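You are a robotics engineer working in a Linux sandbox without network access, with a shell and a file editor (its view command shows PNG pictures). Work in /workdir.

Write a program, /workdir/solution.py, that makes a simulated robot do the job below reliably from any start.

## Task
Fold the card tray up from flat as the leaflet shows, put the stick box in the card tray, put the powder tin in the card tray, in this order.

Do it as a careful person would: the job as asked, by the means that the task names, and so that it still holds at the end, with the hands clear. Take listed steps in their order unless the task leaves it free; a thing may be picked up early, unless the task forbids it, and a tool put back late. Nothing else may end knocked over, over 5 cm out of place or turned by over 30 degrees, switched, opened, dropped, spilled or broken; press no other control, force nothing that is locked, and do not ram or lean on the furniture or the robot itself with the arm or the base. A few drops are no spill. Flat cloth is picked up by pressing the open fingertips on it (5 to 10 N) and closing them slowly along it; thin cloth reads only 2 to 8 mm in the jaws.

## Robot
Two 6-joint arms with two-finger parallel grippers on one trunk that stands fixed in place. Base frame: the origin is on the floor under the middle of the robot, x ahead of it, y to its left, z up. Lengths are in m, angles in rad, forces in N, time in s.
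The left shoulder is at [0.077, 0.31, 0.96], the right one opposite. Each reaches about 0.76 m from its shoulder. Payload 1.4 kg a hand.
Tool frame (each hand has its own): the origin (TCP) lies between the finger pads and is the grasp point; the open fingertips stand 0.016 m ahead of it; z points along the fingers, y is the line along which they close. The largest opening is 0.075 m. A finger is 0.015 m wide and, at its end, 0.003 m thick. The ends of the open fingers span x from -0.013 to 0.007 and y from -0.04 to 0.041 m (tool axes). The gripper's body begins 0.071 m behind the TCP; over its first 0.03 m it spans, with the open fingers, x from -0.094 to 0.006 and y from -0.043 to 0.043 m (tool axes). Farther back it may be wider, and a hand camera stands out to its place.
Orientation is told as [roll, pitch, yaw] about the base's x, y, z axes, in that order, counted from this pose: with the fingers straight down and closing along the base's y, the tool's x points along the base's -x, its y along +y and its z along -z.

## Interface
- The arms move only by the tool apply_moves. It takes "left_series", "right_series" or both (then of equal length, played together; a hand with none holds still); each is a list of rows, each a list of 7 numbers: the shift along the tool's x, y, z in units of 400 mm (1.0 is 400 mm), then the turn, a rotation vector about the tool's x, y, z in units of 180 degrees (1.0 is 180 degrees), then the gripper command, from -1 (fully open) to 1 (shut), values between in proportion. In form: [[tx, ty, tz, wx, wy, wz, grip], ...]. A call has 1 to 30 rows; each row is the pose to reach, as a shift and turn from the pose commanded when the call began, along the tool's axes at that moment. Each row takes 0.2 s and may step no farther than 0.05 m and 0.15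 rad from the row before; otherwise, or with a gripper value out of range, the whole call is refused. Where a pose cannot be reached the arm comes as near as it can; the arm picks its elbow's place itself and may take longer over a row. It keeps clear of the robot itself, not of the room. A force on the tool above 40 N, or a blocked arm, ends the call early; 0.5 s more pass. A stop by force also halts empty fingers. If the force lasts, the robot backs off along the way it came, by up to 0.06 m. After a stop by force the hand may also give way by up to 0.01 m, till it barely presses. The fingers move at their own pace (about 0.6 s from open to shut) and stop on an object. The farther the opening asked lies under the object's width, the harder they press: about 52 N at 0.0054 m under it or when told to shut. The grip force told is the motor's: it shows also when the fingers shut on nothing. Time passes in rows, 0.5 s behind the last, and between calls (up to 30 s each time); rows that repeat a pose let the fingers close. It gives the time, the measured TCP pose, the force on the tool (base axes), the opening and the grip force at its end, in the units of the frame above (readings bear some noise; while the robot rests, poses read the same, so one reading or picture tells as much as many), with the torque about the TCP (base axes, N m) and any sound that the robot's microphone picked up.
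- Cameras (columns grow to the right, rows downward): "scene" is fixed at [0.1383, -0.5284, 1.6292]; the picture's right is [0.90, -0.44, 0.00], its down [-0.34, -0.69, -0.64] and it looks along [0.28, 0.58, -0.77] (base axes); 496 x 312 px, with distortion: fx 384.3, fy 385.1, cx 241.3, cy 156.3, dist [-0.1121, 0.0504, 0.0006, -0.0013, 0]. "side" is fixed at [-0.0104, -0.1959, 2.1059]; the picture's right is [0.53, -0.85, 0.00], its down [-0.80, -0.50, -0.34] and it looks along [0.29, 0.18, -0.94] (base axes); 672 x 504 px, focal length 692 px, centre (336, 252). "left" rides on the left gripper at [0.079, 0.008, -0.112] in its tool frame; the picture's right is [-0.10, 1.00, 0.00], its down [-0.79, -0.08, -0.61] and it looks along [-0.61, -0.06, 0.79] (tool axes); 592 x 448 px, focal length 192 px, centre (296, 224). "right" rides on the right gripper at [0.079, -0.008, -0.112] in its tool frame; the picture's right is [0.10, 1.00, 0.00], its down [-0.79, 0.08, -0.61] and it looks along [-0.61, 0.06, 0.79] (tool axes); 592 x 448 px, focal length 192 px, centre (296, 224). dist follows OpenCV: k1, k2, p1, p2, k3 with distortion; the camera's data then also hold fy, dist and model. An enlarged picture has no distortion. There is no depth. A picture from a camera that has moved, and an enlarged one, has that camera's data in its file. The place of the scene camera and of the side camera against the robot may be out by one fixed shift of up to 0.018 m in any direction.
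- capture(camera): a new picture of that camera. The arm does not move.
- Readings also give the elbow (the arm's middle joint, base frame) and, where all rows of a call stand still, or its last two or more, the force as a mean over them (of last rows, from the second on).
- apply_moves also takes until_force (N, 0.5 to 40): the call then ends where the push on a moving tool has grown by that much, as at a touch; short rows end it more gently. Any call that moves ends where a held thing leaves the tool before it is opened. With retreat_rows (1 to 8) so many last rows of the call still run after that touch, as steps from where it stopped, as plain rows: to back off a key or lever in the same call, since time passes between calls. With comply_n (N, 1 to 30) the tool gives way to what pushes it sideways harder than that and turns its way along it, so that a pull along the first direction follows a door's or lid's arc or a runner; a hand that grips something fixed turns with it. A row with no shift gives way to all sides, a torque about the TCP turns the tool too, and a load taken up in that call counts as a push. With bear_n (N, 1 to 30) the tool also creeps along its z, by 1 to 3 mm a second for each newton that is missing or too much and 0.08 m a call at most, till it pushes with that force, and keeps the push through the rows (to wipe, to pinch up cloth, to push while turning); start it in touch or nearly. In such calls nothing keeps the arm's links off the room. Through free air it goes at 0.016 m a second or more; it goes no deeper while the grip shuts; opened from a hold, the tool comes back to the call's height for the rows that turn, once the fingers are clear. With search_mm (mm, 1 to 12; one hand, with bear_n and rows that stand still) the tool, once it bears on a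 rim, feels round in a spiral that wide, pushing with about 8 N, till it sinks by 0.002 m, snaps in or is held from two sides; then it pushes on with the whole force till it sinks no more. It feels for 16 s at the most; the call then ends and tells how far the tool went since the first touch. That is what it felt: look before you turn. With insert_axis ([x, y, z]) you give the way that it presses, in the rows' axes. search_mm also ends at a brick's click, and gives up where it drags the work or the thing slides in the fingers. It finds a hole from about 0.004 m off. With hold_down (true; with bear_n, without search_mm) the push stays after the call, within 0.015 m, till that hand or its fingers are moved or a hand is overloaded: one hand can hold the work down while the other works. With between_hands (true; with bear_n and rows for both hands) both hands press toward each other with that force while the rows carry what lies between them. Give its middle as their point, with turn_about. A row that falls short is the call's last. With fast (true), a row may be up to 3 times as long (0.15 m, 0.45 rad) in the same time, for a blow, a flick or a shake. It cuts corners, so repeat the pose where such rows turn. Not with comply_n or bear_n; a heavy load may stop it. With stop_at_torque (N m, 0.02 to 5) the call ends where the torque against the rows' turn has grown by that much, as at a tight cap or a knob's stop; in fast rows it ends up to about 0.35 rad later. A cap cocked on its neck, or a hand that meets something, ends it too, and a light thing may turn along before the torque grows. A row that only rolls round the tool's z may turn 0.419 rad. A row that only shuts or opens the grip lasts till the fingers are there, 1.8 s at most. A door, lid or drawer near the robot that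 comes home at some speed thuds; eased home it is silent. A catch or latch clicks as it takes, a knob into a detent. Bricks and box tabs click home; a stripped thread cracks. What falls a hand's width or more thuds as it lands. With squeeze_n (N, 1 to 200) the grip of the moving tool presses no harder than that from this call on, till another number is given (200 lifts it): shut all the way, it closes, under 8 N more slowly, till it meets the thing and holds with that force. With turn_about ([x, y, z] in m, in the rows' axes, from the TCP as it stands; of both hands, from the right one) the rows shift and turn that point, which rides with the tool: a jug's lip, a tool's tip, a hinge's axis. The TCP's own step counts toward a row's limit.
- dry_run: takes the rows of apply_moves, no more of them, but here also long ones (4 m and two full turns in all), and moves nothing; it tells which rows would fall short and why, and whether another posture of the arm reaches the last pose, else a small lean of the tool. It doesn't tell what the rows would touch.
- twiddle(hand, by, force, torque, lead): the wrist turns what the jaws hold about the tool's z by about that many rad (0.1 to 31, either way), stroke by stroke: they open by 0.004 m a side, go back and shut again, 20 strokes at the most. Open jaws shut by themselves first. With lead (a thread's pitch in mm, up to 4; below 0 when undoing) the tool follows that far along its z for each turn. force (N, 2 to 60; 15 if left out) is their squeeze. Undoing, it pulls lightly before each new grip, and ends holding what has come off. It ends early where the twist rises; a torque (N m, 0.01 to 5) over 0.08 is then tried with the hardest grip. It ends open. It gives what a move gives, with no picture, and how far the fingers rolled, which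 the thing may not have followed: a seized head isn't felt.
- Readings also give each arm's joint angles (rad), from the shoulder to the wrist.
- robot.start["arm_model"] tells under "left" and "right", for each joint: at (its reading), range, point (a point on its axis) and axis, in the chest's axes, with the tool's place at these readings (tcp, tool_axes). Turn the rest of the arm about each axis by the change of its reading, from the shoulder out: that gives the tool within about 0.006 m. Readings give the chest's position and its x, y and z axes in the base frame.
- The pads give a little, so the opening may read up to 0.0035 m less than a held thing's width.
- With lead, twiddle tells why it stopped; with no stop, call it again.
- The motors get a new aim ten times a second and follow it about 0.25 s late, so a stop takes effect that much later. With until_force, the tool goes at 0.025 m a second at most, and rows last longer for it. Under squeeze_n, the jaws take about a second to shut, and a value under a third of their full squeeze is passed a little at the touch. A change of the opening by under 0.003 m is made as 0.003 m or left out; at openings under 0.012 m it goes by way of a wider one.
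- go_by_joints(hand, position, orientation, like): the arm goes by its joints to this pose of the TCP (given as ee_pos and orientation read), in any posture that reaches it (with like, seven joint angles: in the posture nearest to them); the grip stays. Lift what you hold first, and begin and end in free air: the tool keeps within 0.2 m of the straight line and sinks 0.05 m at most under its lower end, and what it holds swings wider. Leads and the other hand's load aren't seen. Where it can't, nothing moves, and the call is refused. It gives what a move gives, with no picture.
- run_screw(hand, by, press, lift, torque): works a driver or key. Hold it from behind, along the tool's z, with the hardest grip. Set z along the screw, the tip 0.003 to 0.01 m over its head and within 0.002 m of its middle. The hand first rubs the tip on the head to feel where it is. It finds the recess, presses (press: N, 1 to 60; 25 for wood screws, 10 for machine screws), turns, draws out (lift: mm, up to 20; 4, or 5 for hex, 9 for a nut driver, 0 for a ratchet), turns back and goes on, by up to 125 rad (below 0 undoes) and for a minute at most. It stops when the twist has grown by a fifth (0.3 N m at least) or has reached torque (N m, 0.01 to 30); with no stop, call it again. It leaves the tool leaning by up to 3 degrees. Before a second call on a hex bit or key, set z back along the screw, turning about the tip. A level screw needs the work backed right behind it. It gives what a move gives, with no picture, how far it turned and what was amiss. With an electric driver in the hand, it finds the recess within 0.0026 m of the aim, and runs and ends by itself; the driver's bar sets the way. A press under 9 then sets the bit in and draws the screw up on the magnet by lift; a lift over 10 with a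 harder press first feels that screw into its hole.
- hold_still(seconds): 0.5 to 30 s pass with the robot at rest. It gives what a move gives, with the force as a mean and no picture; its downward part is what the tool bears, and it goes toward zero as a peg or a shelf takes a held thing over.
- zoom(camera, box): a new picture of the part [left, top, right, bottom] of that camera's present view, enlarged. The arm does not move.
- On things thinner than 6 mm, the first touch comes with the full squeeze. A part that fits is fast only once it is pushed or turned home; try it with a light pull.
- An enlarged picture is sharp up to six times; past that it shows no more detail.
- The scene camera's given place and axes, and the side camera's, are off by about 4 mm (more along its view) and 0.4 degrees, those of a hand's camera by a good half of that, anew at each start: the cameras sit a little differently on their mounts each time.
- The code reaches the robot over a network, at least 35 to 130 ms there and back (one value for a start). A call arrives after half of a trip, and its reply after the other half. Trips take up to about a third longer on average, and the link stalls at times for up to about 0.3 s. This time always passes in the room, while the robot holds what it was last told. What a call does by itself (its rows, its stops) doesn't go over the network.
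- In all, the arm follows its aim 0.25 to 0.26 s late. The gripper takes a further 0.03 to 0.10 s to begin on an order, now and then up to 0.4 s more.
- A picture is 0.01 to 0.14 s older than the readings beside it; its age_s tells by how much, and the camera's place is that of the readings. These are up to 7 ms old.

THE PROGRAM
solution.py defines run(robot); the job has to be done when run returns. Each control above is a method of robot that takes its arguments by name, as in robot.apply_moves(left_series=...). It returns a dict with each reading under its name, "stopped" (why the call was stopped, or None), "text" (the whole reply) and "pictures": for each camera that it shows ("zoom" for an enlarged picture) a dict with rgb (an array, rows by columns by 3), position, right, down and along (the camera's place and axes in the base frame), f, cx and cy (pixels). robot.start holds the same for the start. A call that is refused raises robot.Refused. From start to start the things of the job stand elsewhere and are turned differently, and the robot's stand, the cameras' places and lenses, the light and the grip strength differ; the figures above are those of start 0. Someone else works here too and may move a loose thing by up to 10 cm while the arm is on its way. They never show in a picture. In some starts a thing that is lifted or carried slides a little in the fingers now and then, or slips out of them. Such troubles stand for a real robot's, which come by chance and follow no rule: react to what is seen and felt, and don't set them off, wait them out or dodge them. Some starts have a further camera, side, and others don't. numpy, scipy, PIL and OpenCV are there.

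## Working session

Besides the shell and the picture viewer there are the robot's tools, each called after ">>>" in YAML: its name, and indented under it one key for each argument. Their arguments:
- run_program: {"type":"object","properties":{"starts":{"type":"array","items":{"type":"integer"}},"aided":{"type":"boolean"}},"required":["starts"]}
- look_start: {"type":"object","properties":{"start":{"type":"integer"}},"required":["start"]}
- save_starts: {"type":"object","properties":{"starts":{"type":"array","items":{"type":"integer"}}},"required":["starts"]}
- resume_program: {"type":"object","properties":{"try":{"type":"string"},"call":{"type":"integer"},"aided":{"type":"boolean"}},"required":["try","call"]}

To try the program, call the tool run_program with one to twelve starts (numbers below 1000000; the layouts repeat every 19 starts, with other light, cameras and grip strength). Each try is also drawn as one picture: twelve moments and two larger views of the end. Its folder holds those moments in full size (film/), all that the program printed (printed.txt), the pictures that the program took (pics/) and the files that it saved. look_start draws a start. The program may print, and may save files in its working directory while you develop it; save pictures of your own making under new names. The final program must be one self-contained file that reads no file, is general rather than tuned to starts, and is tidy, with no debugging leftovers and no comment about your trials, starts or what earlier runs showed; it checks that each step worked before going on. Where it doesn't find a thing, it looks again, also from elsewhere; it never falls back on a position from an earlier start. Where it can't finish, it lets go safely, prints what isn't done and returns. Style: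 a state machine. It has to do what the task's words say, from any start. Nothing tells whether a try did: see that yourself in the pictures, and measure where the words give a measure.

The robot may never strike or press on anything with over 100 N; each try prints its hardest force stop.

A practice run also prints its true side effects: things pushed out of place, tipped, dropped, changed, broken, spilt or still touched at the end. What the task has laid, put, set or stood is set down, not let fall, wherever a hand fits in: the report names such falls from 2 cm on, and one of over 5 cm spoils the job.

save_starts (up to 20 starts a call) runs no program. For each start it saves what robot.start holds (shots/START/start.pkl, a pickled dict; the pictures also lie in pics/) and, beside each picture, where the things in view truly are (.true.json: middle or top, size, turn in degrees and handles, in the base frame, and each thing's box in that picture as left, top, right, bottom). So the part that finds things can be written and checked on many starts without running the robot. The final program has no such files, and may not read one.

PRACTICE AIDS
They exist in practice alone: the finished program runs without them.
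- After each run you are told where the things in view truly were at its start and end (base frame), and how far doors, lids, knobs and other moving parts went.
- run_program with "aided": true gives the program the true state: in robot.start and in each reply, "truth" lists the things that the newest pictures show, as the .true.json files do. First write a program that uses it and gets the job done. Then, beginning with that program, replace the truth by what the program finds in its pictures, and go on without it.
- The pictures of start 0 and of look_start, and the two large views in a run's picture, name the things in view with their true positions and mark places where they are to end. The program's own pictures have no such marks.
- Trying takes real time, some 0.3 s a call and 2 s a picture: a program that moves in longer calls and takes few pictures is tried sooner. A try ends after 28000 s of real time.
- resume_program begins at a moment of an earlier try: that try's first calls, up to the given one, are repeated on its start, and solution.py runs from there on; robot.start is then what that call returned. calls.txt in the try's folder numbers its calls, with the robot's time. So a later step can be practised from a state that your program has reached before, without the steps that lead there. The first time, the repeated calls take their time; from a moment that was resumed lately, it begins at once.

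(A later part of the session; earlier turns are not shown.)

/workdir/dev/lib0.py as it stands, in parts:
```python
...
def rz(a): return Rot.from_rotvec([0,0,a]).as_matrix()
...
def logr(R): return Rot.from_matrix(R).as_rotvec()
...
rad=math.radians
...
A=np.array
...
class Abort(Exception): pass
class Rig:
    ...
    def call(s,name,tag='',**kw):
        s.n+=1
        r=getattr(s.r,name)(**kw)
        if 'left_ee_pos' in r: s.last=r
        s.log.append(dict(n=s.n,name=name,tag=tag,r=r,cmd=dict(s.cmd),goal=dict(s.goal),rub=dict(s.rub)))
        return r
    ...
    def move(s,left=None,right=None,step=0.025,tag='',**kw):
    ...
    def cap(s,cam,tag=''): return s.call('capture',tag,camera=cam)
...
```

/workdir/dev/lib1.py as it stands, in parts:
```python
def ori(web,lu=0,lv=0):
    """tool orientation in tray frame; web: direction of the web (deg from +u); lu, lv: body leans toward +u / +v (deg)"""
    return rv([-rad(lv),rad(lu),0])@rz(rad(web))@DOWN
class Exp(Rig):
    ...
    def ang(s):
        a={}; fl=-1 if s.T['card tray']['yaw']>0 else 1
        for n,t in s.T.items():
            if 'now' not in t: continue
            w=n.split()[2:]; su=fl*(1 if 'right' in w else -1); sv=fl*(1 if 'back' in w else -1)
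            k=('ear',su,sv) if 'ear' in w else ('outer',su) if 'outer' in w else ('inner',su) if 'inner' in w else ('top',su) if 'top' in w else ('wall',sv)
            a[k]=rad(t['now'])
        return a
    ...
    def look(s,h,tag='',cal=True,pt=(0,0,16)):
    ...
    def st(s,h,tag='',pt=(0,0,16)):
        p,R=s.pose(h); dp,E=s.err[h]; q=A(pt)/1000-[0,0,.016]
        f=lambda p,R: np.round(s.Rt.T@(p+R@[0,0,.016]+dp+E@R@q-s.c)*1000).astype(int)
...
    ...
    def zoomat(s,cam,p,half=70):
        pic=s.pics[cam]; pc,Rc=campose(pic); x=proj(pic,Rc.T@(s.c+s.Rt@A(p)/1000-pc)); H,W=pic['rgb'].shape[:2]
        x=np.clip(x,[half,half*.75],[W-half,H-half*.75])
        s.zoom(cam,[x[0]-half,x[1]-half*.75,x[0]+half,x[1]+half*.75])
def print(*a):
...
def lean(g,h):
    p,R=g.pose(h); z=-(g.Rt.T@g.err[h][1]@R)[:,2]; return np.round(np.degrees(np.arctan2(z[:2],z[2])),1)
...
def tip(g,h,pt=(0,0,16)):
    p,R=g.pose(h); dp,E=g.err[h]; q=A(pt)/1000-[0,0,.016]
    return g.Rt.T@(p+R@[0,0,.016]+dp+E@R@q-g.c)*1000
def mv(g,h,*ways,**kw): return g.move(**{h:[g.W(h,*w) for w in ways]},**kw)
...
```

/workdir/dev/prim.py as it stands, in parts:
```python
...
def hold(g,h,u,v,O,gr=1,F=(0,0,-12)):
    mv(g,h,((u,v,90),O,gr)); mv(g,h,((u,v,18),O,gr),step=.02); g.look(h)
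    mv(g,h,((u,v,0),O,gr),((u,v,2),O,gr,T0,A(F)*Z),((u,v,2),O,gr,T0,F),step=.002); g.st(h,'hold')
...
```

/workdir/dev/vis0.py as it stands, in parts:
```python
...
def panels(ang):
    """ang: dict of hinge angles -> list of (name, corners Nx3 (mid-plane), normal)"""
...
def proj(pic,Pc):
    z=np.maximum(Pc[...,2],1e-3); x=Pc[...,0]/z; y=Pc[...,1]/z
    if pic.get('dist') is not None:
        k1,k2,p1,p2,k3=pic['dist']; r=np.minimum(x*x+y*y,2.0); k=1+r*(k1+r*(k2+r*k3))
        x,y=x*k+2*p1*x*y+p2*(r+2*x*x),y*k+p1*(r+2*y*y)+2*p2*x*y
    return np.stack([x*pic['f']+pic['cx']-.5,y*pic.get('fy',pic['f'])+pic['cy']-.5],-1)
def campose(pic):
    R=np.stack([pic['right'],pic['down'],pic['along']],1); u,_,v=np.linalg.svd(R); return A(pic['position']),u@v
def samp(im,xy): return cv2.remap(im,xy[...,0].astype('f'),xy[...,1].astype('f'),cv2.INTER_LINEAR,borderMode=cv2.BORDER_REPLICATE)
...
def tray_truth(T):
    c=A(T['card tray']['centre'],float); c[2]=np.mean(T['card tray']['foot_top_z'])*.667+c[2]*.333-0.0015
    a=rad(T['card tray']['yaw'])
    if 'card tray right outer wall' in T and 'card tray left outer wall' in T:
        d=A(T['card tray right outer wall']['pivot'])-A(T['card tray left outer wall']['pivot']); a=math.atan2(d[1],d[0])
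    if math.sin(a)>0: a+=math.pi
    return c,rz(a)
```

```bash
cd /workdir && cat dev/vis0.py dev/lib1.py
```

```text
TH=0.003
def _sym(pts): return [(a,b) for a,b in pts]+[(a,-b) for a,b in pts[::-1]]
def panels(ang):
    """ang: dict of hinge angles -> list of (name, corners Nx3 (mid-plane), normal)"""
    Z=A([0,0,1.0]); out=[]
    def add(n,o,a,b,pts): 
        pts=A(pts)/1000; out.append((n,o+pts[:,:1]*a+pts[:,1:]*b,np.cross(a,b)))
    U=A([1.0,0,0]);V=A([0,1.0,0]); O=Z*TH/2
    add('floor',O,U,V,_sym([(-108.3,66.4),(108.3,66.4)]))
    for sv in (1,-1):
        t=ang.get(('wall',sv),0); d=sv*V*math.cos(t)+Z*math.sin(t); n=-sv*V*math.sin(t)+Z*math.cos(t); o=O+sv*V*.0664
        add(('wall',sv),o,d,U,_sym([(0,106.2),(58.7,106.2)]))
        for su in (1,-1):
            e=ang.get(('ear',su,sv),0); a=su*U*math.cos(e)+n*math.sin(e)
            add(('ear',su,sv),o+su*U*.1048,a,d,[(0,3.9),(0,56.9),(38.8,54.2),(63.4,41.1),(63.4,7.6),(59.7,3.9)])
    for su in (1,-1):
        o=O+su*U*.1083; t=0
        for n,l,w0,w1 in (('outer',58.05,68,68),('top',6.7,64.3,64),('inner',57.25,64,61.3)):
            t+=ang.get((n,su),0); d=su*U*math.cos(t)+Z*math.sin(t)
            add((n,su),o,d,V,_sym([(0,w0),(l,w1)])); o=o+d*l/1000
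    return out
def proj(pic,Pc):
    z=np.maximum(Pc[...,2],1e-3); x=Pc[...,0]/z; y=Pc[...,1]/z
    if pic.get('dist') is not None:
        k1,k2,p1,p2,k3=pic['dist']; r=np.minimum(x*x+y*y,2.0); k=1+r*(k1+r*(k2+r*k3))
        x,y=x*k+2*p1*x*y+p2*(r+2*x*x),y*k+p1*(r+2*y*y)+2*p2*x*y
    return np.stack([x*pic['f']+pic['cx']-.5,y*pic.get('fy',pic['f'])+pic['cy']-.5],-1)
def campose(pic):
    R=np.stack([pic['right'],pic['down'],pic['along']],1); u,_,v=np.linalg.svd(R); return A(pic['position']),u@v
def samp(im,xy): return cv2.remap(im,xy[...,0].astype('f'),xy[...,1].astype('f'),cv2.INTER_LINEAR,borderMode=cv2.BORDER_REPLICATE)
def outline(pic,R,t,ang,sp=0.005):
    """silhouette samples: (panel idx, corner weights..)"""
    eye=-R.T@t; P=[];D=[];C=[];polys=[]
    for i,(n,c,nr) in enumerate(panels(ang)):
        c=c+nr*np.sign(nr@(eye-c[0]))*TH/2; polys.append((c,nr))
        for a,b in zip(c,np.roll(c,-1,0)):
            l=np.linalg.norm(b-a); k=int(l/sp)
            for j in range(k): P.append(a+(b-a)*(j+.5)/k); D.append((b-a)/l); C.append(c.mean(0))
    P=A(P);D=A(D);C=A(C)
    N=np.cross(D,P-eye); N/=np.linalg.norm(N,axis=1)[:,None]; N*=np.sign(((P-C)*N).sum(1))[:,None]
    Q=P+N*0.0035; hit=np.zeros(len(P),bool)
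    for c,nr in polys:
        s=np.cross(c-eye,np.roll(c,-1,0)-eye); s*=np.sign(s@(c.mean(0)-eye))[:,None]
        hit|=((Q-eye)@s.T>0).all(1)
    return P[~hit],N[~hit]
def cardness(pic):
    im=pic['rgb'].astype('f'); return im
def fit(pic,R,t,ang={},ranges=(30,20,12,6,3,3),draw=None):
    im=cv2.GaussianBlur(pic['rgb'].astype('f'),(0,0),0.7); H,W=im.shape[:2]
    for rg in ranges:
        P,N=outline(pic,R,t,ang); Pc=P@R.T+t; x=proj(pic,Pc)
        ok=(Pc[:,2]>0.03)&(x[:,0]>3)&(x[:,0]<W-4)&(x[:,1]>3)&(x[:,1]<H-4); P,N,Pc,x=P[ok],N[ok],Pc[ok],x[ok]
        Nc=N@R.T; n=Nc[:,:2]/np.linalg.norm(Nc[:,:2],axis=1)[:,None]
        s=np.arange(-rg-3,rg+3.01,.5); prof=samp(im,x[:,None]+s[None,:,None]*n[:,None])
        ch=np.log((prof[...,0]+12)/(prof[...,2]+12)); br=prof.mean(-1)
        step=ch[:,:-12]-ch[:,12:]; good=(np.minimum(br[:,:-12],br[:,12:])>0.5*np.median(br[:,:6]))&(step>0.12)
        k=np.median((prof[:,-1,0]+1)/(prof[:,-1,2]+1)); f=prof[...,0]-k*prof[...,2]
        gr=(f[:,4:-8]-f[:,8:-4])*good; j=gr.argmax(1); I=np.arange(len(j)); ok=(gr[I,j]>5)&(j>0)&(j<gr.shape[1]-1); j=np.clip(j,1,gr.shape[1]-2)
        a,b,c=gr[I,j-1],gr[I,j],gr[I,j+1]; d=s[6:-6][j]+.5*np.clip((a-c)/(2*(a-2*b+c)-1e-6),-.5,.5)
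        tgt=(x+d[:,None]*n)[ok];P=P[ok];n=n[ok]
        for it in range(8):
            Pc=P@R.T+t; x0=proj(pic,Pc); r=((tgt-x0)*n).sum(1)
            J=np.stack([((proj(pic,Pc+1e-5*e)-x0)*n).sum(1)/1e-5 for e in np.eye(3)],1); J=np.hstack([np.cross(Pc,J),J])
            sg=max(0.4,1.5*np.median(abs(r))); w=1/(1+(r/sg)**2)**2
            dx=np.linalg.solve(J.T@(J*w[:,None])+np.eye(6)*100,J.T@(w*r)); dR=rv(dx[:3]); R=dR@R; t=dR@t+dx[3:]
    if draw:
        o=cv2.resize(pic['rgb'][...,::-1],None,fx=2,fy=2)
        for p in proj(pic,outline(pic,R,t,ang)[0]@R.T+t): cv2.circle(o,tuple(int(v) for v in np.clip(p*2+1,-9999,9999)),1,(255,0,0),-1)
        for p,ww in zip(tgt,w): cv2.circle(o,tuple(int(v) for v in p*2+1),1,(0,255,0) if ww>.2 else (0,0,255),-1)
        cv2.imwrite(draw,o)
    return R,t,int((abs(r)<1).sum()),float(np.median(abs(r)))
def tray_truth(T):
    c=A(T['card tray']['centre'],float); c[2]=np.mean(T['card tray']['foot_top_z'])*.667+c[2]*.333-0.0015
    a=rad(T['card tray']['yaw'])
    if 'card tray right outer wall' in T and 'card tray left outer wall' in T:
        d=A(T['card tray right outer wall']['pivot'])-A(T['card tray left outer wall']['pivot']); a=math.atan2(d[1],d[0])
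    if math.sin(a)>0: a+=math.pi
    return c,rz(a)
def ori(web,lu=0,lv=0):
    """tool orientation in tray frame; web: direction of the web (deg from +u); lu, lv: body leans toward +u / +v (deg)"""
    return rv([-rad(lv),rad(lu),0])@rz(rad(web))@DOWN
class Exp(Rig):
    def __init__(s,robot,state=None):
        super().__init__(robot,state); s.T={}; s.upd(robot.start)
        if not state: s.frame()
        s.err={h:(np.zeros(3),np.eye(3)) for h in s.cmd}
        if state:
            e=[e for e in pickle.load(open(f'/workdir/runs/{state[0]}/log.pkl','rb')) if e['n']<=state[1]][-1]; s.err=e['err']; s.c,s.Rt=e['frame']; s.T=e['T']
    def save(s): super().save(); pickle.dump(s.err,open('err.pkl','wb'))
    def upd(s,r): s.T.update(truth(r))
    def frame(s): s.c,s.Rt=tray_truth(s.T)
    def call(s,*a,**k):
        r=super().call(*a,**k); s.upd(r); s.log[-1].update(err=dict(s.err),frame=(s.c,s.Rt),T=dict(s.T))
        for key in r:
            if 'sound' in key or 'heard' in key: print('SOUND',s.n,r[key])
        return r
    def ang(s):
        a={}; fl=-1 if s.T['card tray']['yaw']>0 else 1
        for n,t in s.T.items():
            if 'now' not in t: continue
            w=n.split()[2:]; su=fl*(1 if 'right' in w else -1); sv=fl*(1 if 'back' in w else -1)
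            k=('ear',su,sv) if 'ear' in w else ('outer',su) if 'outer' in w else ('inner',su) if 'inner' in w else ('top',su) if 'top' in w else ('wall',sv)
            a[k]=rad(t['now'])
        return a
    def W(s,h,p,R,g=None,pt=(0,0,16),F=(0,0,0)):
        dp,E=s.err[h]; Rb=E.T@s.Rt@R
        tip=s.c+s.Rt@(A(p)/1000-R@(A(pt)/1000-[0,0,.016]))-dp
        F=s.Rt@A(F,float); return (tip-Rb@[0,0,.016],Rb,g,np.r_[F,np.cross(Rb@A(pt)/1000,F)])
    def look(s,h,tag='',cal=True,pt=(0,0,16)):
        if type(s.r).__name__=='Fake': s.n+=1; return
        pic=s.cap(h,tag)['pictures'][h]; p,Rh=s.pose(h); pc,Rc=campose(pic); c,Rt=tray_truth(s.T)
        tip=p+Rh@[0,0,.016]; dp,E=s.err[h]; Rc1=E@Rc; pc1=tip+dp+E@(pc-tip)
        try: R,t,n,res=fit(pic,Rc1.T@Rt,Rc1.T@(c-pc1),s.ang(),ranges=(30,20,12,6,3,3) if not dp.any() else (12,6,3,3),draw=f'fit{s.n:03d}.png')
        except Exception as e: print('fit failed',e); return
        Rc2=Rt@R.T; pc2=c-Rc2@t; E=Rc2@Rc.T; tip2=pc2+E@(tip-pc)
        if tag or n<40: print(s.n,'look',tag,h[0],n,'%.2f'%res,'pt',np.round(Rt.T@(tip2+E@Rh@(A(pt)/1000-[0,0,.016])-c)*1000,1),'err',np.round((tip2-tip)*1000,1),np.round(np.degrees(logr(E)),1))
        if cal: s.err[h]=(tip2-tip,E)
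    def st(s,h,tag='',pt=(0,0,16)):
        p,R=s.pose(h); dp,E=s.err[h]; q=A(pt)/1000-[0,0,.016]
        f=lambda p,R: np.round(s.Rt.T@(p+R@[0,0,.016]+dp+E@R@q-s.c)*1000).astype(int)
        print(s.n,tag,h[0],'cmd',f(*s.goal[h][:2]),'is',f(p,R),'F',np.round(s.Rt.T@A(s.last[h+'_force'])).astype(int),'w %.1f %.0fN'%(1000*s.last[h+'_grip_width'],s.last[h+'_grip_force']),s.angs())
    def angs(s):
        a=s.ang(); d=lambda *k:'%.0f'%math.degrees(a[k]) if k in a else '?'
        c,Rt=tray_truth(s.T)
        return '| W %s %s'%(d('wall',-1),d('wall',1))+''.join(' %s e %s %s o %s %s %s'%('LR'[su>0],d('ear',su,-1),d('ear',su,1),d('outer',su),d('top',su),d('inner',su)) for su in (-1,1))+' | %s %.1f t%s'%(np.round(s.Rt.T@(c-s.c)*1000).astype(int),math.degrees(logr(s.Rt.T@Rt)[2]),s.T['card tray']['tilt'])
    def zoomat(s,cam,p,half=70):
        pic=s.pics[cam]; pc,Rc=campose(pic); x=proj(pic,Rc.T@(s.c+s.Rt@A(p)/1000-pc)); H,W=pic['rgb'].shape[:2]
        x=np.clip(x,[half,half*.75],[W-half,H-half*.75])
        s.zoom(cam,[x[0]-half,x[1]-half*.75,x[0]+half,x[1]+half*.75])
def print(*a):
    open('out.txt','a').write(' '.join(str(x) for x in a).replace('array','')+'\n')
def run(robot):
    g=Exp(robot,STATE)
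    g.pics=pickle.load(open(f'/workdir/shots/{START}/start.pkl','rb'))['pictures']
    try: exp(g)
    except Abort: pass
    finally: g.save()
def G(w): return 1-2*w/75
def lean(g,h):
    p,R=g.pose(h); z=-(g.Rt.T@g.err[h][1]@R)[:,2]; return np.round(np.degrees(np.arctan2(z[:2],z[2])),1)
L,R='left','right'
def tip(g,h,pt=(0,0,16)):
    p,R=g.pose(h); dp,E=g.err[h]; q=A(pt)/1000-[0,0,.016]
    return g.Rt.T@(p+R@[0,0,.016]+dp+E@R@q-g.c)*1000
def mv(g,h,*ways,**kw): return g.move(**{h:[g.W(h,*w) for w in ways]},**kw)
def park(g,h):
    p,R=g.goal[h][:2]; g.move(**{h:[((p[0],p[1],max(p[2],.88)),R,None),((.25,.40 if h==L else -.40,.92),DOWN,-1)]})
def zoomtip(g,h,pt,half=45):
    s=1 if h==L else -1; P=A(pt)/1000-[.079,.008*s,-.112]; x=A([[-.1*s,1,0],[-.79,-.08*s,-.61],[-.61,-.06*s,.79]])@P; x=x[:2]/x[2]*192+[296,224]
    g.zoom(h,[x[0]-half,x[1]-half*.75,x[0]+half,x[1]+half*.75])
```

```bash
cd /workdir && cat dev/prim.py dev/e6.py tools/mk.sh tools/last.sh tools/fake.py
```

```text
Z=A([0,0,1.])
def nat(g,h,p,ln):
    d=g.Rt.T@(g.c+g.Rt@A(p)/1000-[.06,.3 if h==L else -.3,0]); a=math.atan2(d[1],d[0])
    return ori(math.degrees(a),-ln*math.cos(a),-ln*math.sin(a))
def both(g,ws,**kw): return g.move(**{h:[g.W(h,*w) for w in v] for h,v in ws.items()},**kw)
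T0=(0,0,16)
def drag(g,c,yaw,N=8):
    P={L:A([-135,-30,3.]),R:A([135,-30,3.])}; O={h:nat(g,h,P[h],0) for h in P}
    both(g,{h:[(P[h]+Z*120,O[h],1),(P[h]+Z*50,O[h],1)] for h in P}); g.look(L,'c'); g.look(R,'c')
    both(g,{h:[(P[h]+Z*8,O[h],1)] for h in P},step=.02); g.st(L); g.st(R)
    both(g,{h:[(P[h],O[h],1),(P[h],O[h],1,T0,-Z*N)] for h in P},step=.002); g.st(L); g.st(R)
    Rn=rz(rad(yaw-90)); cn=A([*c,g.c[2]]); Q={h:g.Rt.T@(cn+Rn@P[h]/1000-g.c)*1000 for h in P}; C=dict(Q)
    for k in range(2):
        both(g,{h:[(C[h],O[h],1,T0,-Z*N)] for h in P},step=.006); g.st(L); g.st(R)
        for h in P: C[h]=C[h]+(Q[h]-tip(g,h))*[1,1,0]
    T={h:tip(g,h) for h in P}
    both(g,{h:[(T[h],O[h],1,T0,-Z*N),(T[h]+Z*10,O[h],1),(T[h]+Z*90,O[h],1)] for h in P},step=.02); g.cap('side'); g.c,g.Rt=cn,Rn; g.st(L); g.frame()
def hold(g,h,u,v,O,gr=1,F=(0,0,-12)):
    mv(g,h,((u,v,90),O,gr)); mv(g,h,((u,v,18),O,gr),step=.02); g.look(h)
    mv(g,h,((u,v,0),O,gr),((u,v,2),O,gr,T0,A(F)*Z),((u,v,2),O,gr,T0,F),step=.002); g.st(h,'hold')
def hook(g,h,e,o,web,r,ln=8,angs=(5,10,15,20,30,45),F=10,gr=-1,po=None):
    o=A([*o,0.]); e=A([*e,0.]); O=ori(web,o[0]*ln,o[1]*ln); po=po or (0,37.5*np.sign(O[:,1]@o),16)
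    mv(g,h,(e+o*8+Z*60,O,gr,po)); mv(g,h,(e+o*8+Z*12,O,gr,po),step=.02); g.look(h,pt=po)
    mv(g,h,(e+o*5-Z*3,O,gr,po),(e+o*5-Z*3,O,gr,po,-Z*3),step=.002); z=tip(g,h,po)[2]
    mv(g,h,(e-o*4+Z*z,O,gr,po,-Z*3-o*F),step=.003); g.st(h,('push',lean(g,h)),po); e=tip(g,h,po)
    for a in angs:
        d=o*math.cos(rad(a))+Z*math.sin(rad(a)); p=e-o*r+r*d
        mv(g,h,(p,O,gr,po,-F*d+2*(Z*(d@o)-o*d[2])),step=.003); g.st(h,lean(g,h),po)
        if np.linalg.norm(tip(g,h,po)-p)>25: break
    mv(g,h,(p,O,gr,po),(e-o*20+Z*62,O,gr,po),(e+o*10+Z*50,O,gr,po),step=.01); g.st(h,'free',po)
    return O,po
def grip_wall(g,h,u,sv,web):
    a0=g.ang()[('wall',sv)]; O=ori(web,0,sv*8); sg=np.sign(O[1,1]*sv)
    mv(g,h,((u,sv*135,8),O,-1,(0,sg*37.5,16)),step=.01)
    ws=[]
    for k in np.linspace(0,1,12):
        a=a0+(math.pi/2-a0)*k; w=75-62*k
        ws.append(((u,sv*(62+58.7*math.cos(a)),16+40*(math.sin(a)-math.sin(a0))),ori(web,0,sv*8*(1-k)),G(w),(0,sg*w/2,16)))
    mv(g,h,*ws); g.st(h,'up')
    mv(g,h,((u,sv*66,22),ori(web),1),squeeze_n=20); g.st(h,'grip')
def overfold(g,h,u,sv,web,t=20):
    z=tip(g,h)[2]; pt=(0,0,16+z)
    mv(g,h,((u,sv*66,-14),ori(web,0,0),1,pt),((u,sv*66,-14),ori(web,0,-sv*29),1,pt)); g.st(h,lean(g,h))
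    g.call('hold_still',seconds=t)
    mv(g,h,((u,sv*66,-20),ori(web,0,sv*10),1,pt)); g.st(h,lean(g,h))
STATE=('023_start16',10); START=16
def exp(g):
    H=ori(165,28,-8)
    hold(g,R,-35,-38,H,F=(0,4,-15))
    for F,ln in ((9,4),(12,4),(12,-4)):
        print('--',F,ln); g.frame()
        hook(g,L,(-55,125),(0,1),0,58.7,ln=ln,F=F,angs=(10,20,30,40,50,60))
        if g.ang()[('wall',1)]>.15: break
    else:
        if type(g.r).__name__!='Fake': return
    grip_wall(g,L,-70,1,0)
#!/bin/bash
cd /workdir; cat dev/lib0.py dev/vis0.py dev/lib1.py dev/prim.py dev/$1.py > solution.py; python3 tools/fake.py
#!/bin/bash
cd /workdir; d=$(ls -d runs/* | tail -1); echo $d; sed 's/-0 /0 /g; s/ L e 0 0 o 0 0 0//; s/ R e 0 0 o 0 0 0//; s/  */ /g' $d/out.txt
python3 tools/mont.py /tmp/m.png 4 490 $(ls $d/pics/*zoom.png 2>/dev/null | tail -${1:-8}) $(ls $d/fit*.png 2>/dev/null | tail -${2:-4})
"""offline check of solution.py (experiment form): reach, arm-arm, trunk and table clearance"""
import os,sys,json,glob
os.makedirs('/tmp/fake',exist_ok=True); os.chdir('/tmp/fake'); open('out.txt','w')
bp=print
exec(open('/workdir/solution.py').read())
def balls(h,p,Rm,g):
    w=(1-g)*.01875; B=[]
    for s in (1,-1):
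        for x,z,r in [(-5,10,6),(-10,-8,11),(-8,-30,11),(-28,-30,11),(-5,-60,13),(-30,-60,13),(-55,-62,13),(-84,-70,12)]: B.append((x/1e3,s*(w+r*.7e-3),z/1e3,r/1e3))
        for x in (-22,-67): B.append((x/1e3,s*.032,-.092,.018))
    B+=[(-.0445,0,-.115,.033),(-.0445,0,-.15,.035),(-.0445,0,-.18,.04),(.088,0,-.122,.028),(.04,0,-.135,.012)]
    B=A(B); B[:,:3]=B[:,:3]@Rm.T+p
    q=ik(h,p,Rm); e=A([math.cos(q[0]),math.sin(q[0]),0]); Z=A([0,0,1.]); d=lambda a:e*math.sin(a)+Z*math.cos(a)
    a=A([.06,.3 if h=='left' else -.3,.96])+.02*e; b=a+.264*d(q[1]); c=b+.2522*d(q[1]+q[2]-.24); t=q[1]+q[2]+q[3]
    return np.vstack([B,[[*(b+(c-b)*k),.04] for k in np.linspace(0,1,7)],[[*(c+.0706*d(t)+.04*d(t-math.pi/2)),.04]]])
class Fake:
    fake=1
    def __init__(s):
        s.start=pickle.load(open(f'/workdir/shots/{START}/start.pkl','rb')); s.n=0
        s.start['truth']=[t for f in glob.glob(f'/workdir/shots/{START}/pics/*.true.json') for t in json.load(open(f))['things']]
        if STATE:
            Lg=[e for e in pickle.load(open(f'/workdir/runs/{STATE[0]}/log.pkl','rb')) if e['n']<=STATE[1]]
            s.start=[e['r'] for e in Lg if 'left_ee_pos' in e['r']][-1]
    def apply_moves(s,**k):
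        n=len(k.get('left_series') or k['right_series']); worst=[9,9,9]
        for i in range(n):
            P={}
            for h in s.p:
                p,Rm,g=s.p[h]
                if h+'_series' in k: r=A(k[h+'_series'][i]); p,Rm,g=p+Rm@r[:3]*.4,Rm@rv(r[3:6]*math.pi),r[6]
                P[h]=(p,Rm,g)
            a,b=[balls(h,*P[h]) for h in P]; ab=np.vstack([a,b])
            worst=np.minimum(worst,[(np.linalg.norm(a[:,None,:3]-b[:,:3],axis=2)-a[:,3:]-b[:,3]).min(),(np.hypot(np.maximum(ab[:,0]-.15,0),np.maximum(abs(ab[:,2]-.845)-.045,0))-ab[:,3]).min(),min(margin(h,*P[h][:2]) for h in P)])
        s.p=P
        if worst[0]<.025 or worst[1]<.02 or worst[2]<.06: bp('call',G_.n,'arm %.0f trunk %.0f joint %.0f'%(worst[0]*1e3,worst[1]*1e3,worst[2]*57.3),[np.degrees(ik(h,*P[h][:2])).round() for h in P if margin(h,*P[h][:2])<.06])
        r=dict(s.start,stopped=None,truth=[])
        for h in P: r[h+'_ee_pos']=G_.goal[h][0]; r[h+'_orientation']=to_rpy(G_.goal[h][1]); r[h+'_grip_width']=(1-P[h][2])*.0375
        return r
    def __getattr__(s,n): return lambda **k: dict(stopped=None)
f=Fake(); G_=Exp(f,STATE); f.p=dict(G_.cmd); G_.pics=pickle.load(open(f'/workdir/shots/{START}/start.pkl','rb'))['pictures']
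G_.frame=lambda:None
exp(G_); bp('calls',G_.n)
```

```bash
cd /workdir && cat dev/e7.py; ls runs/024_start16 runs/024_start16/film start0/pics; cat runs/024_start16/out.txt; python3 -c "
import json
d=json.load(open('shots/16/pics/000_side.true.json'))
for t in d['things']: print(t)
"
```

```text
STATE=('020_start16',18); START=16
def exp(g):
    g.n=14
    O=ori(0,0,12); po=(0,37.5,16)
    g.look(L,'c',pt=po)
    for k,(v,z) in enumerate([(95,-14),(95,-4),(95,4),(95,10),(95,14),(95,17),(94,20),(93,23),(92,26)]):
        mv(g,L,((-70,v,z),O,-1,po),step=.004); g.st(L,(lean(g,L),g.T['card tray back wall']['now'],tip(g,L,po).round(1)),po)
        if k in (0,2,3,4,5,6): zoomtip(g,L,po); g.zoomat('side',(-70,120,10),45)
runs/024_start16:
calls.txt
err.pkl
film
film.png
fit013.png
fit017.png
log.pkl
out.txt
pics
printed.txt
solution.py

runs/024_start16/film:
00_0s.png
01_6s.png
02_6s.png
03_13s.png
04_20s.png
05_20s.png
06_25s.png
07_25s.png
08_31s.png
09_36s.png
10_36s.png
11_36s.png

start0/pics:
000_left.json
000_left.png
000_right.json
000_right.png
000_scene.json
000_scene.png
000_side.json
000_side.png
14 hold r cmd [-35 -38   2] is [-31 -37   6] F [ 2 -6 17] w 0.0 36N | W 0 0 L e 0 0 o 0 0 -0 R e 0 0 o 0 0 -0 | [-1  0  0] -0.3 t0
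-- 9 4
19 ('push', ([-0.4,  5. ])) l cmd [-55 121   0] is [-54 118   0] F [ 3 14  2] w 74.9 1N | W 0 -0 L e 0 0 o 0 0 -0 R e 0 0 o 0 0 -0 | [0 0 0] 0.0 t0
20 [-0.4  4.4] l cmd [-54 117  11] is [-54 118   5] F [ 3 16 -4] w 74.9 0N | W 0 4 L e 0 0 o 0 0 -0 R e 0 0 o 0 0 -0 | [0 0 0] 0.0 t0
21 [-0.7  4.1] l cmd [-54 114  21] is [-55 117  12] F [ 2 15 -3] w 74.9 1N | W 0 11 L e 0 0 o 0 0 -0 R e 0 0 o 0 0 -0 | [0 0 0] 0.0 t0
NOTE 22 left  row 2 (row 2: the arm would meet the other arm; short by 0.003 m and 0.0 rad)
{'name': 'card tray', 'centre': [0.376, 0.059, 0.743], 'size': [0.216, 0.133, 0.003], 'yaw': -70.0, 'tilt': 0, 'foot_top_z': [0.742, 0.745], 'box': [267, 308, 424, 373]}
{'name': 'stick box', 'centre': [0.294, 0.352, 0.753], 'size': [0.105, 0.036, 0.022], 'yaw': 146.0, 'tilt': 0, 'foot_top_z': [0.742, 0.764], 'box': [222, 270, 282, 291]}
{'name': 'card tray inside', 'top': [0.379, 0.06, 0.745], 'size': [0.172, 0.106], 'yaw': -70.0}
{'name': 'powder tin', 'centre': [0.504, -0.207, 0.764], 'size': [0.044, 0.044, 0.044], 'yaw': -92.0, 'tilt': 0, 'foot_top_z': [0.742, 0.786], 'box': [492, 363, 531, 411]}
{'name': 'card tray left outer wall', 'centre': [0.329, 0.189, 0.743], 'moves': 'turns', 'axis': [0.94, 0.34, 0.0], 'pivot': [0.339, 0.161, 0.743], 'now': 0.0, 'shut_open': [90.0, 0.0], 'box': [248, 298, 334, 325]}
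{'name': 'card tray left wall top', 'centre': [0.319, 0.219, 0.743], 'moves': 'turns', 'axis': [0.94, 0.34, 0.0], 'pivot': [0.32, 0.216, 0.743], 'now': 0.0, 'shut_open': [90.0, 0.0], 'box': [248, 298, 312, 314]}
{'name': 'card tray left inner wall', 'centre': [0.308, 0.249, 0.743], 'handles': [[0.301, 0.268, 0.743]], 'moves': 'turns', 'axis': [0.94, 0.34, 0.0], 'pivot': [0.318, 0.222, 0.743], 'now': 0.0, 'shut_open': [90.0, 0.0], 'box': [233, 290, 310, 314]}
{'name': 'card tray left back ear', 'centre': [0.419, 0.217, 0.743], 'handles': [[0.407, 0.239, 0.743]], 'moves': 'turns', 'axis': [0.94, 0.34, 0.0], 'pivot': [0.431, 0.19, 0.743], 'now': 0.0, 'shut_open': [90.0, 0.0], 'box': [317, 294, 360, 308]}
{'name': 'card tray left front ear', 'centre': [0.242, 0.154, 0.743], 'handles': [[0.237, 0.179, 0.743]], 'moves': 'turns', 'axis': [0.94, 0.34, 0.0], 'pivot': [0.25, 0.126, 0.743], 'now': 0.0, 'shut_open': [90.0, 0.0], 'box': [227, 315, 267, 334]}
{'name': 'card tray back wall', 'centre': [0.466, 0.091, 0.743], 'moves': 'turns', 'axis': [0.34, -0.94, 0.0], 'pivot': [0.438, 0.081, 0.743], 'now': 0.0, 'shut_open': [90.0, 0.0], 'box': [337, 301, 450, 347]}
{'name': 'card tray front wall', 'centre': [0.285, 0.027, 0.743], 'moves': 'turns', 'axis': [-0.34, 0.94, 0.0], 'pivot': [0.313, 0.037, 0.743], 'now': 0.0, 'shut_open': [90.0, 0.0], 'box': [237, 326, 352, 383]}
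{'name': 'leaflet', 'centre': [0.62, 0.127, 0.874], 'size': [0.42, 0.193, 0.265], 'yaw': -80.0, 'tilt': 0, 'foot_top_z': [0.742, 1.007], 'box': [356, 138, 583, 361]}
{'name': 'card tray right outer wall', 'centre': [0.422, -0.071, 0.743], 'moves': 'turns', 'axis': [-0.94, -0.34, 0.0], 'pivot': [0.412, -0.043, 0.743], 'now': 0.0, 'shut_open': [90.0, 0.0], 'box': [353, 347, 455, 388]}
{'name': 'card tray right back ear', 'centre': [0.51, -0.036, 0.743], 'handles': [[0.514, -0.061, 0.743]], 'moves': 'turns', 'axis': [-0.94, -0.34, 0.0], 'pivot': [0.501, -0.008, 0.743], 'now': 0.0, 'shut_open': [90.0, 0.0], 'box': [425, 338, 473, 361]}
{'name': 'card tray right front ear', 'centre': [0.332, -0.1, 0.743], 'handles': [[0.344, -0.121, 0.743]], 'moves': 'turns', 'axis': [-0.94, -0.34, 0.0], 'pivot': [0.32, -0.072, 0.743], 'now': 0.0, 'shut_open': [90.0, 0.0], 'box': [319, 371, 378, 397]}
{'name': 'card tray right wall top', 'centre': [0.433, -0.101, 0.743], 'moves': 'turns', 'axis': [-0.94, -0.34, 0.0], 'pivot': [0.431, -0.098, 0.743], 'now': 0.0, 'shut_open': [90.0, 0.0], 'box': [384, 361, 455, 389]}
```

View /workdir/start0/pics/000_side.png

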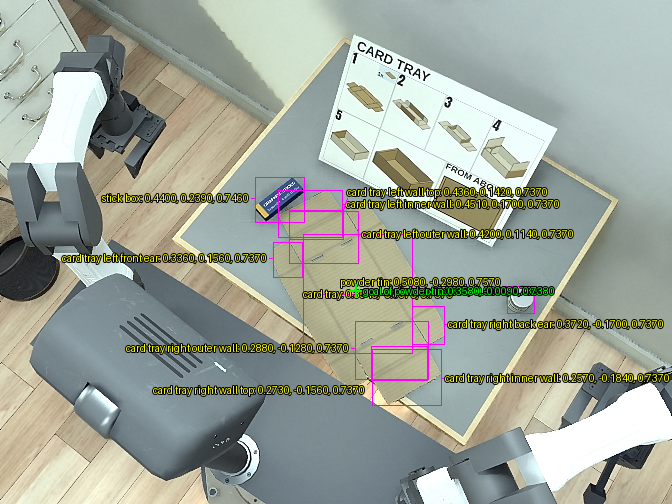

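```bash
cd /workdir
cat > tools/layouts.py <<'E'
import json,glob,pickle,sys
exec(open('/workdir/dev/lib0.py').read()); exec(open('/workdir/dev/vis0.py').read())
ims=[]
for s in range(19):
    T={t['name']:t for f in glob.glob(f'/workdir/shots/{s}/pics/*.true.json') for t in json.load(open(f))['things']}
    c,Rt=tray_truth(T); st=pickle.load(open(f'/workdir/shots/{s}/start.pkl','rb'))
    X,Y=np.meshgrid(np.arange(.85,.1,-.003),np.arange(.57,-.57,-.003),indexing='ij'); P=np.stack([X,Y,X*0+c[2]],-1)
    pic=st['pictures']['side']; pc,Rc=campose(pic); im=samp(pic['rgb'],proj(pic,(P-pc)@Rc))[...,::-1].copy()
    px=lambda p:np.stack([(.57-p[...,1])/.003,(.85-p[...,0])/.003],-1).round().astype(np.int32)
    for n,q,_ in panels({}): cv2.polylines(im,[px(q@Rt.T+c)],True,(0,0,255),1)
    o=[]
    for n in ('stick box','powder tin','leaflet'):
        t=T.get(n)
        if t:
            q=A([[1,1,0],[1,-1,0],[-1,-1,0],[-1,1,0]])*A(t['size'])/2; cv2.polylines(im,[px(q@rz(rad(t['yaw'])).T+t['centre'])],True,(0,255,0),1); o.append((np.round(t['centre'][:2],2).tolist()))
    cv2.putText(im,str(s),(5,20),0,.7,(0,255,255),2); cv2.drawMarker(im,tuple(px(A([.36,0])).tolist()),(255,0,0)); ims.append(im)
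    print(s,c.round(3),round(math.degrees(logr(Rt)[2])+90),o)
ims.append(ims[0]*0)
cv2.imwrite('/tmp/lay.png',np.vstack([np.hstack(ims[i:i+5]) for i in range(0,20,5)]))
E
python3 tools/layouts.py
```

```text
0 [ 0.354 -0.007  0.735] -29 [[0.44, 0.24], [0.51, -0.3]]
1 [0.328 0.004 0.749] 37 [[0.45, 0.35], [0.49, -0.26], [0.62, -0.03]]
2 [ 0.306 -0.031  0.737] -2 [[0.44, 0.18], [0.39, -0.41], [0.61, -0.07]]
3 [0.46  0.101 0.738] 19 [[0.36, 0.41], [0.58, -0.15], [0.73, 0.13]]
4 [0.451 0.072 0.75 ] 24 [[0.42, 0.39], [0.58, -0.19]]
5 [ 0.373 -0.013  0.733] 26 [[0.36, 0.3], [0.52, -0.3], [0.66, 0.02]]
6 [0.492 0.069 0.733] 30 [[0.35, 0.34], [0.71, -0.21]]
7 [0.443 0.148 0.742] 21 [[0.49, 0.47], [0.57, -0.13]]
8 [ 0.491 -0.033  0.739] 29 [[0.41, 0.32], [0.46, -0.26]]
9 [ 0.477 -0.064  0.746] 20 [[0.71, 0.13], [0.52, -0.41]]
10 [0.303 0.166 0.74 ] 31 [[0.42, 0.43], [0.46, -0.13], [0.57, 0.15]]
11 [0.622 0.02  0.736] 29 [[0.44, 0.3], [0.63, -0.22]]
12 [0.294 0.113 0.745] 35 [[0.32, 0.42], [0.5, -0.17]]
13 [ 0.448 -0.073  0.737] -13 [[0.44, 0.26], [0.36, -0.33]]
14 [0.484 0.021 0.733] -21 [[0.63, 0.29], [0.52, -0.29]]
15 [ 0.5   -0.036  0.737] -15 [[0.58, 0.27], [0.49, -0.31]]
16 [0.376 0.059 0.742] 20 [[0.29, 0.35], [0.5, -0.21], [0.62, 0.13]]
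17 [ 0.314 -0.12   0.736] 13 [[0.36, 0.24], [0.53, -0.25]]
18 [ 0.442 -0.017  0.734] -30 [[0.51, 0.29], [0.52, -0.29]]
```

View /tmp/lay.png

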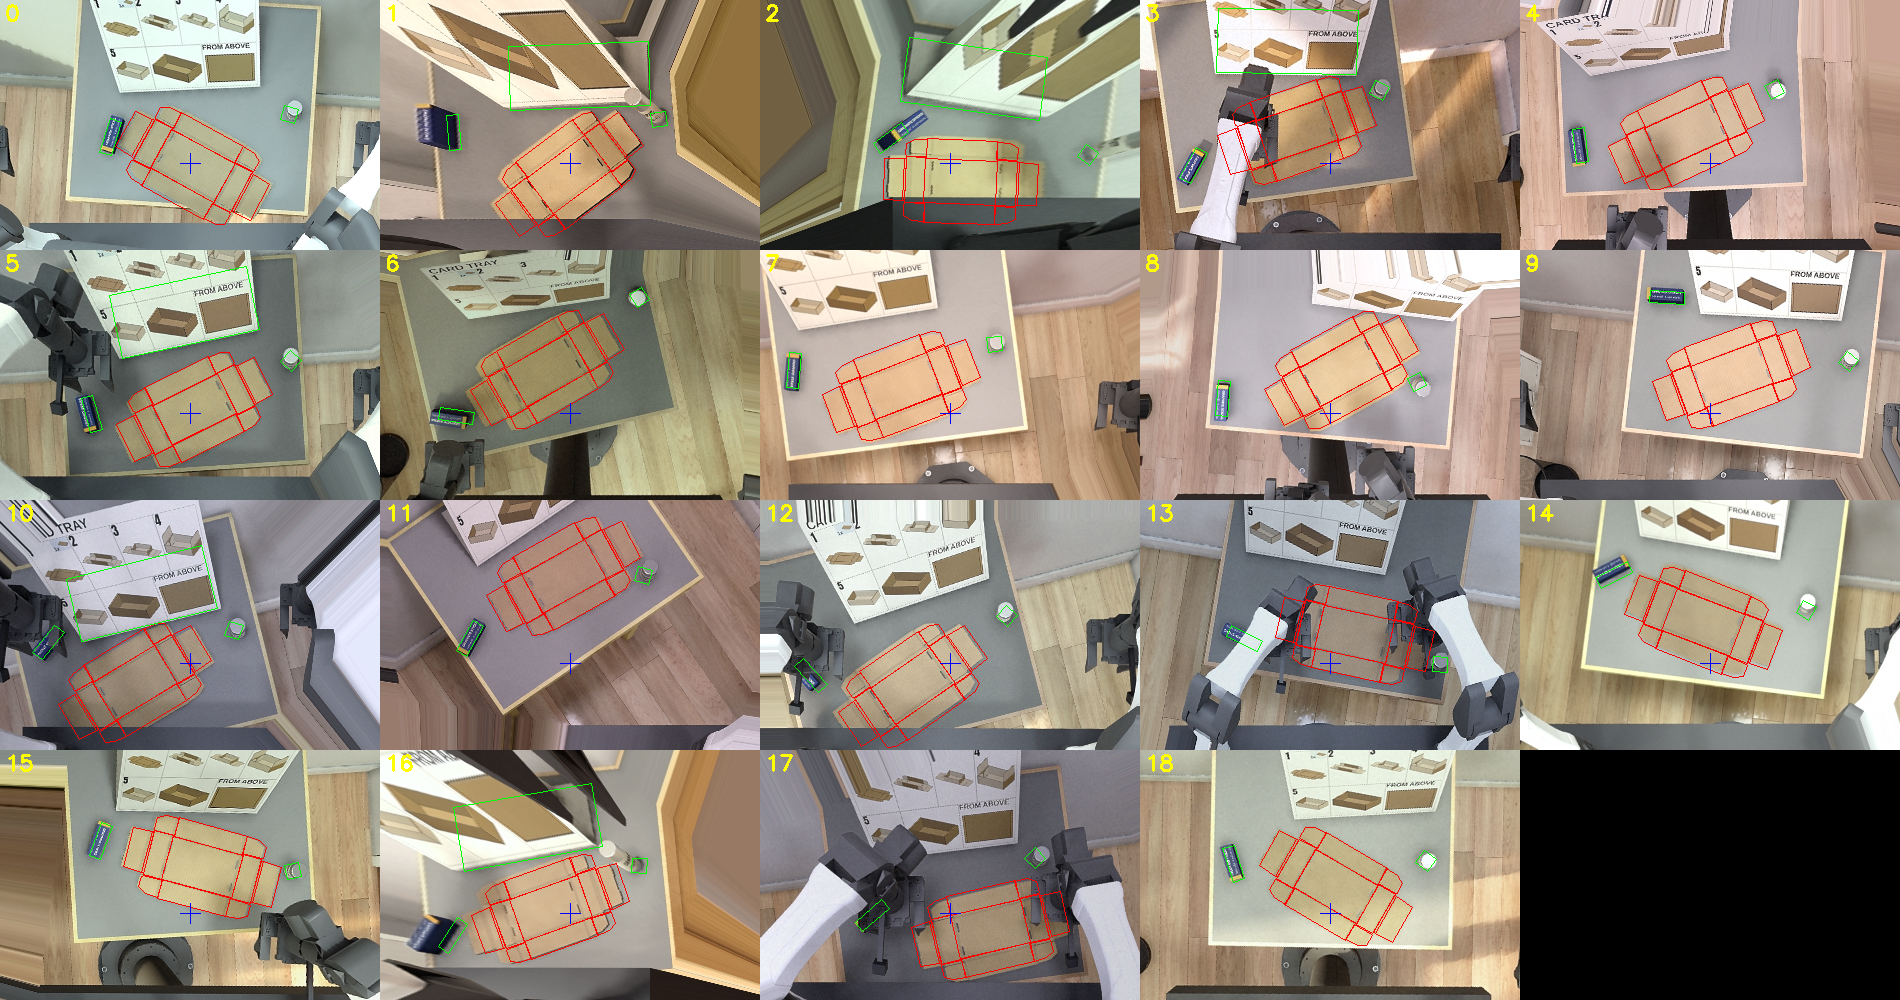

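```bash
cd /workdir && cat >> dev/prim.py <<'E'
FAKE=lambda g:type(g.r).__name__=='Fake'
SU={L:-1,R:1}
def inward(h,ln=0,lv=0,dw=0): return ori(dw if h==L else 180-dw,SU[h]*ln,lv)
def up(g,h,z=100):
    p,Rm=g.goal[h][:2]; g.move(**{h:[(p+Z*.004,Rm,None),((p[0],p[1],g.c[2]+z/1000+.016),Rm,None)]},step=.02)
def catch(g,h,e,o,O,F):
    po=(-5,37.5*np.sign(O[:,1]@o),16)
    mv(g,h,(e+o*9+Z*90,O,-1,po)); mv(g,h,(e+o*9+Z*12,O,-1,po),step=.02); g.look(h,pt=po)
    mv(g,h,(e+o*6-Z*3,O,-1,po),(e+o*6-Z*3,O,-1,po,-Z*3),step=.002); z=tip(g,h,po)[2]
    mv(g,h,(e-o*6+Z*z,O,-1,po,-Z*2.5-o*F),step=.003); g.st(h,('push',lean(g,h)),po)
    return tip(g,h,po),po
def wall(g,h,u,sv,F=9,t=15):
    o=A([0,sv,0.]); O=inward(h,0,sv*5)
    e,po=catch(g,h,A([u,sv*125,0.]),o,O,F)
    mv(g,h,*[(e-o*a+Z*z,O,-1,po,-f*o+Z*fz) for a,z,f,fz in ((0,3,F,2.5),(1,12,F,2),(4,24,F-1,1),(11,36,F-3,0))],step=.005); g.st(h,'lift',po)
    if g.ang()[('wall',sv)]<.15 and not FAKE(g): raise Abort()
    mv(g,h,((u,sv*70,36),O,-1,po,-o*4),((u,sv*45,36),O,-1,po,-o*4-Z),step=.008); g.st(h,'over',po)
    g.call('hold_still',seconds=t)
    mv(g,h,((u,sv*80,45),O,-1,po),((u,sv*105,90),O,-1,po),step=.015); g.st(h,'free',po)
def ear(g,h,sv,t=10):
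    su=SU[h]; O=inward(h,25); pt=(-5,0,16); w=g.ang()[('wall',sv)] if not FAKE(g) else 1.1; z=32
    c=A([su*104.8,sv*(66.4+z/math.tan(w)),z]); P=lambda a,r=42:c+r*A([su*math.cos(rad(a)),-sv*math.sin(rad(a)),0])
    mv(g,h,(P(-42,52)+Z*55,O,1,pt)); g.look(h,pt=pt)
    mv(g,h,(P(-42,52),O,1,pt),*[(P(a),O,1,pt) for a in (-15,15,45,75,95,112)],step=.012); g.st(h,'ear',pt)
    g.call('hold_still',seconds=t); g.cap(h)
    mv(g,h,(P(80),O,1,pt),(P(50)+Z*55,O,1,pt),step=.015); g.st(h,'free',pt)
E
cat > dev/e8.py <<'E'
STATE=None; START=16
def exp(g):
    hold(g,R,30,-15,inward(R,22),F=(0,3,-20))
    wall(g,L,-65,1)
    up(g,R); mv(g,R,((110,-100,100),inward(R,5),-1))
    hold(g,L,-30,10,inward(L,22),F=(0,-3,-20))
    wall(g,R,65,-1)
    ear(g,R,-1); ear(g,R,1)
    g.zoomat('side',(100,0,20),80); g.zoomat('scene',(100,0,20),60)
E
tools/mk.sh e8
```

```text
call 5 arm 19 trunk 153 joint 19 []
call 6 arm 6 trunk 153 joint 25 []
call 8 arm 20 trunk 153 joint 35 []
call 9 arm -4 trunk 153 joint 30 []
call 10 arm -11 trunk 153 joint 26 []
call 11 arm -12 trunk 136 joint 30 []
call 13 arm -15 trunk 153 joint 24 []
call 14 arm -19 trunk 155 joint 24 []
call 15 arm -2 trunk 98 joint 24 []
call 17 arm 21 trunk 98 joint 39 []
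call 21 arm 4 trunk 66 joint 46 []
call 23 arm 2 trunk 66 joint 53 []
call 24 arm -11 trunk 83 joint 53 []
call 25 arm -27 trunk 99 joint 53 []
call 26 arm -21 trunk 99 joint 46 []
call 28 arm -21 trunk 96 joint 38 []
call 35 arm 105 trunk 99 joint -30 [array([25., 85., -4., 97., 25., 85.])]
call 37 arm 52 trunk 99 joint -27 []
calls 42
```

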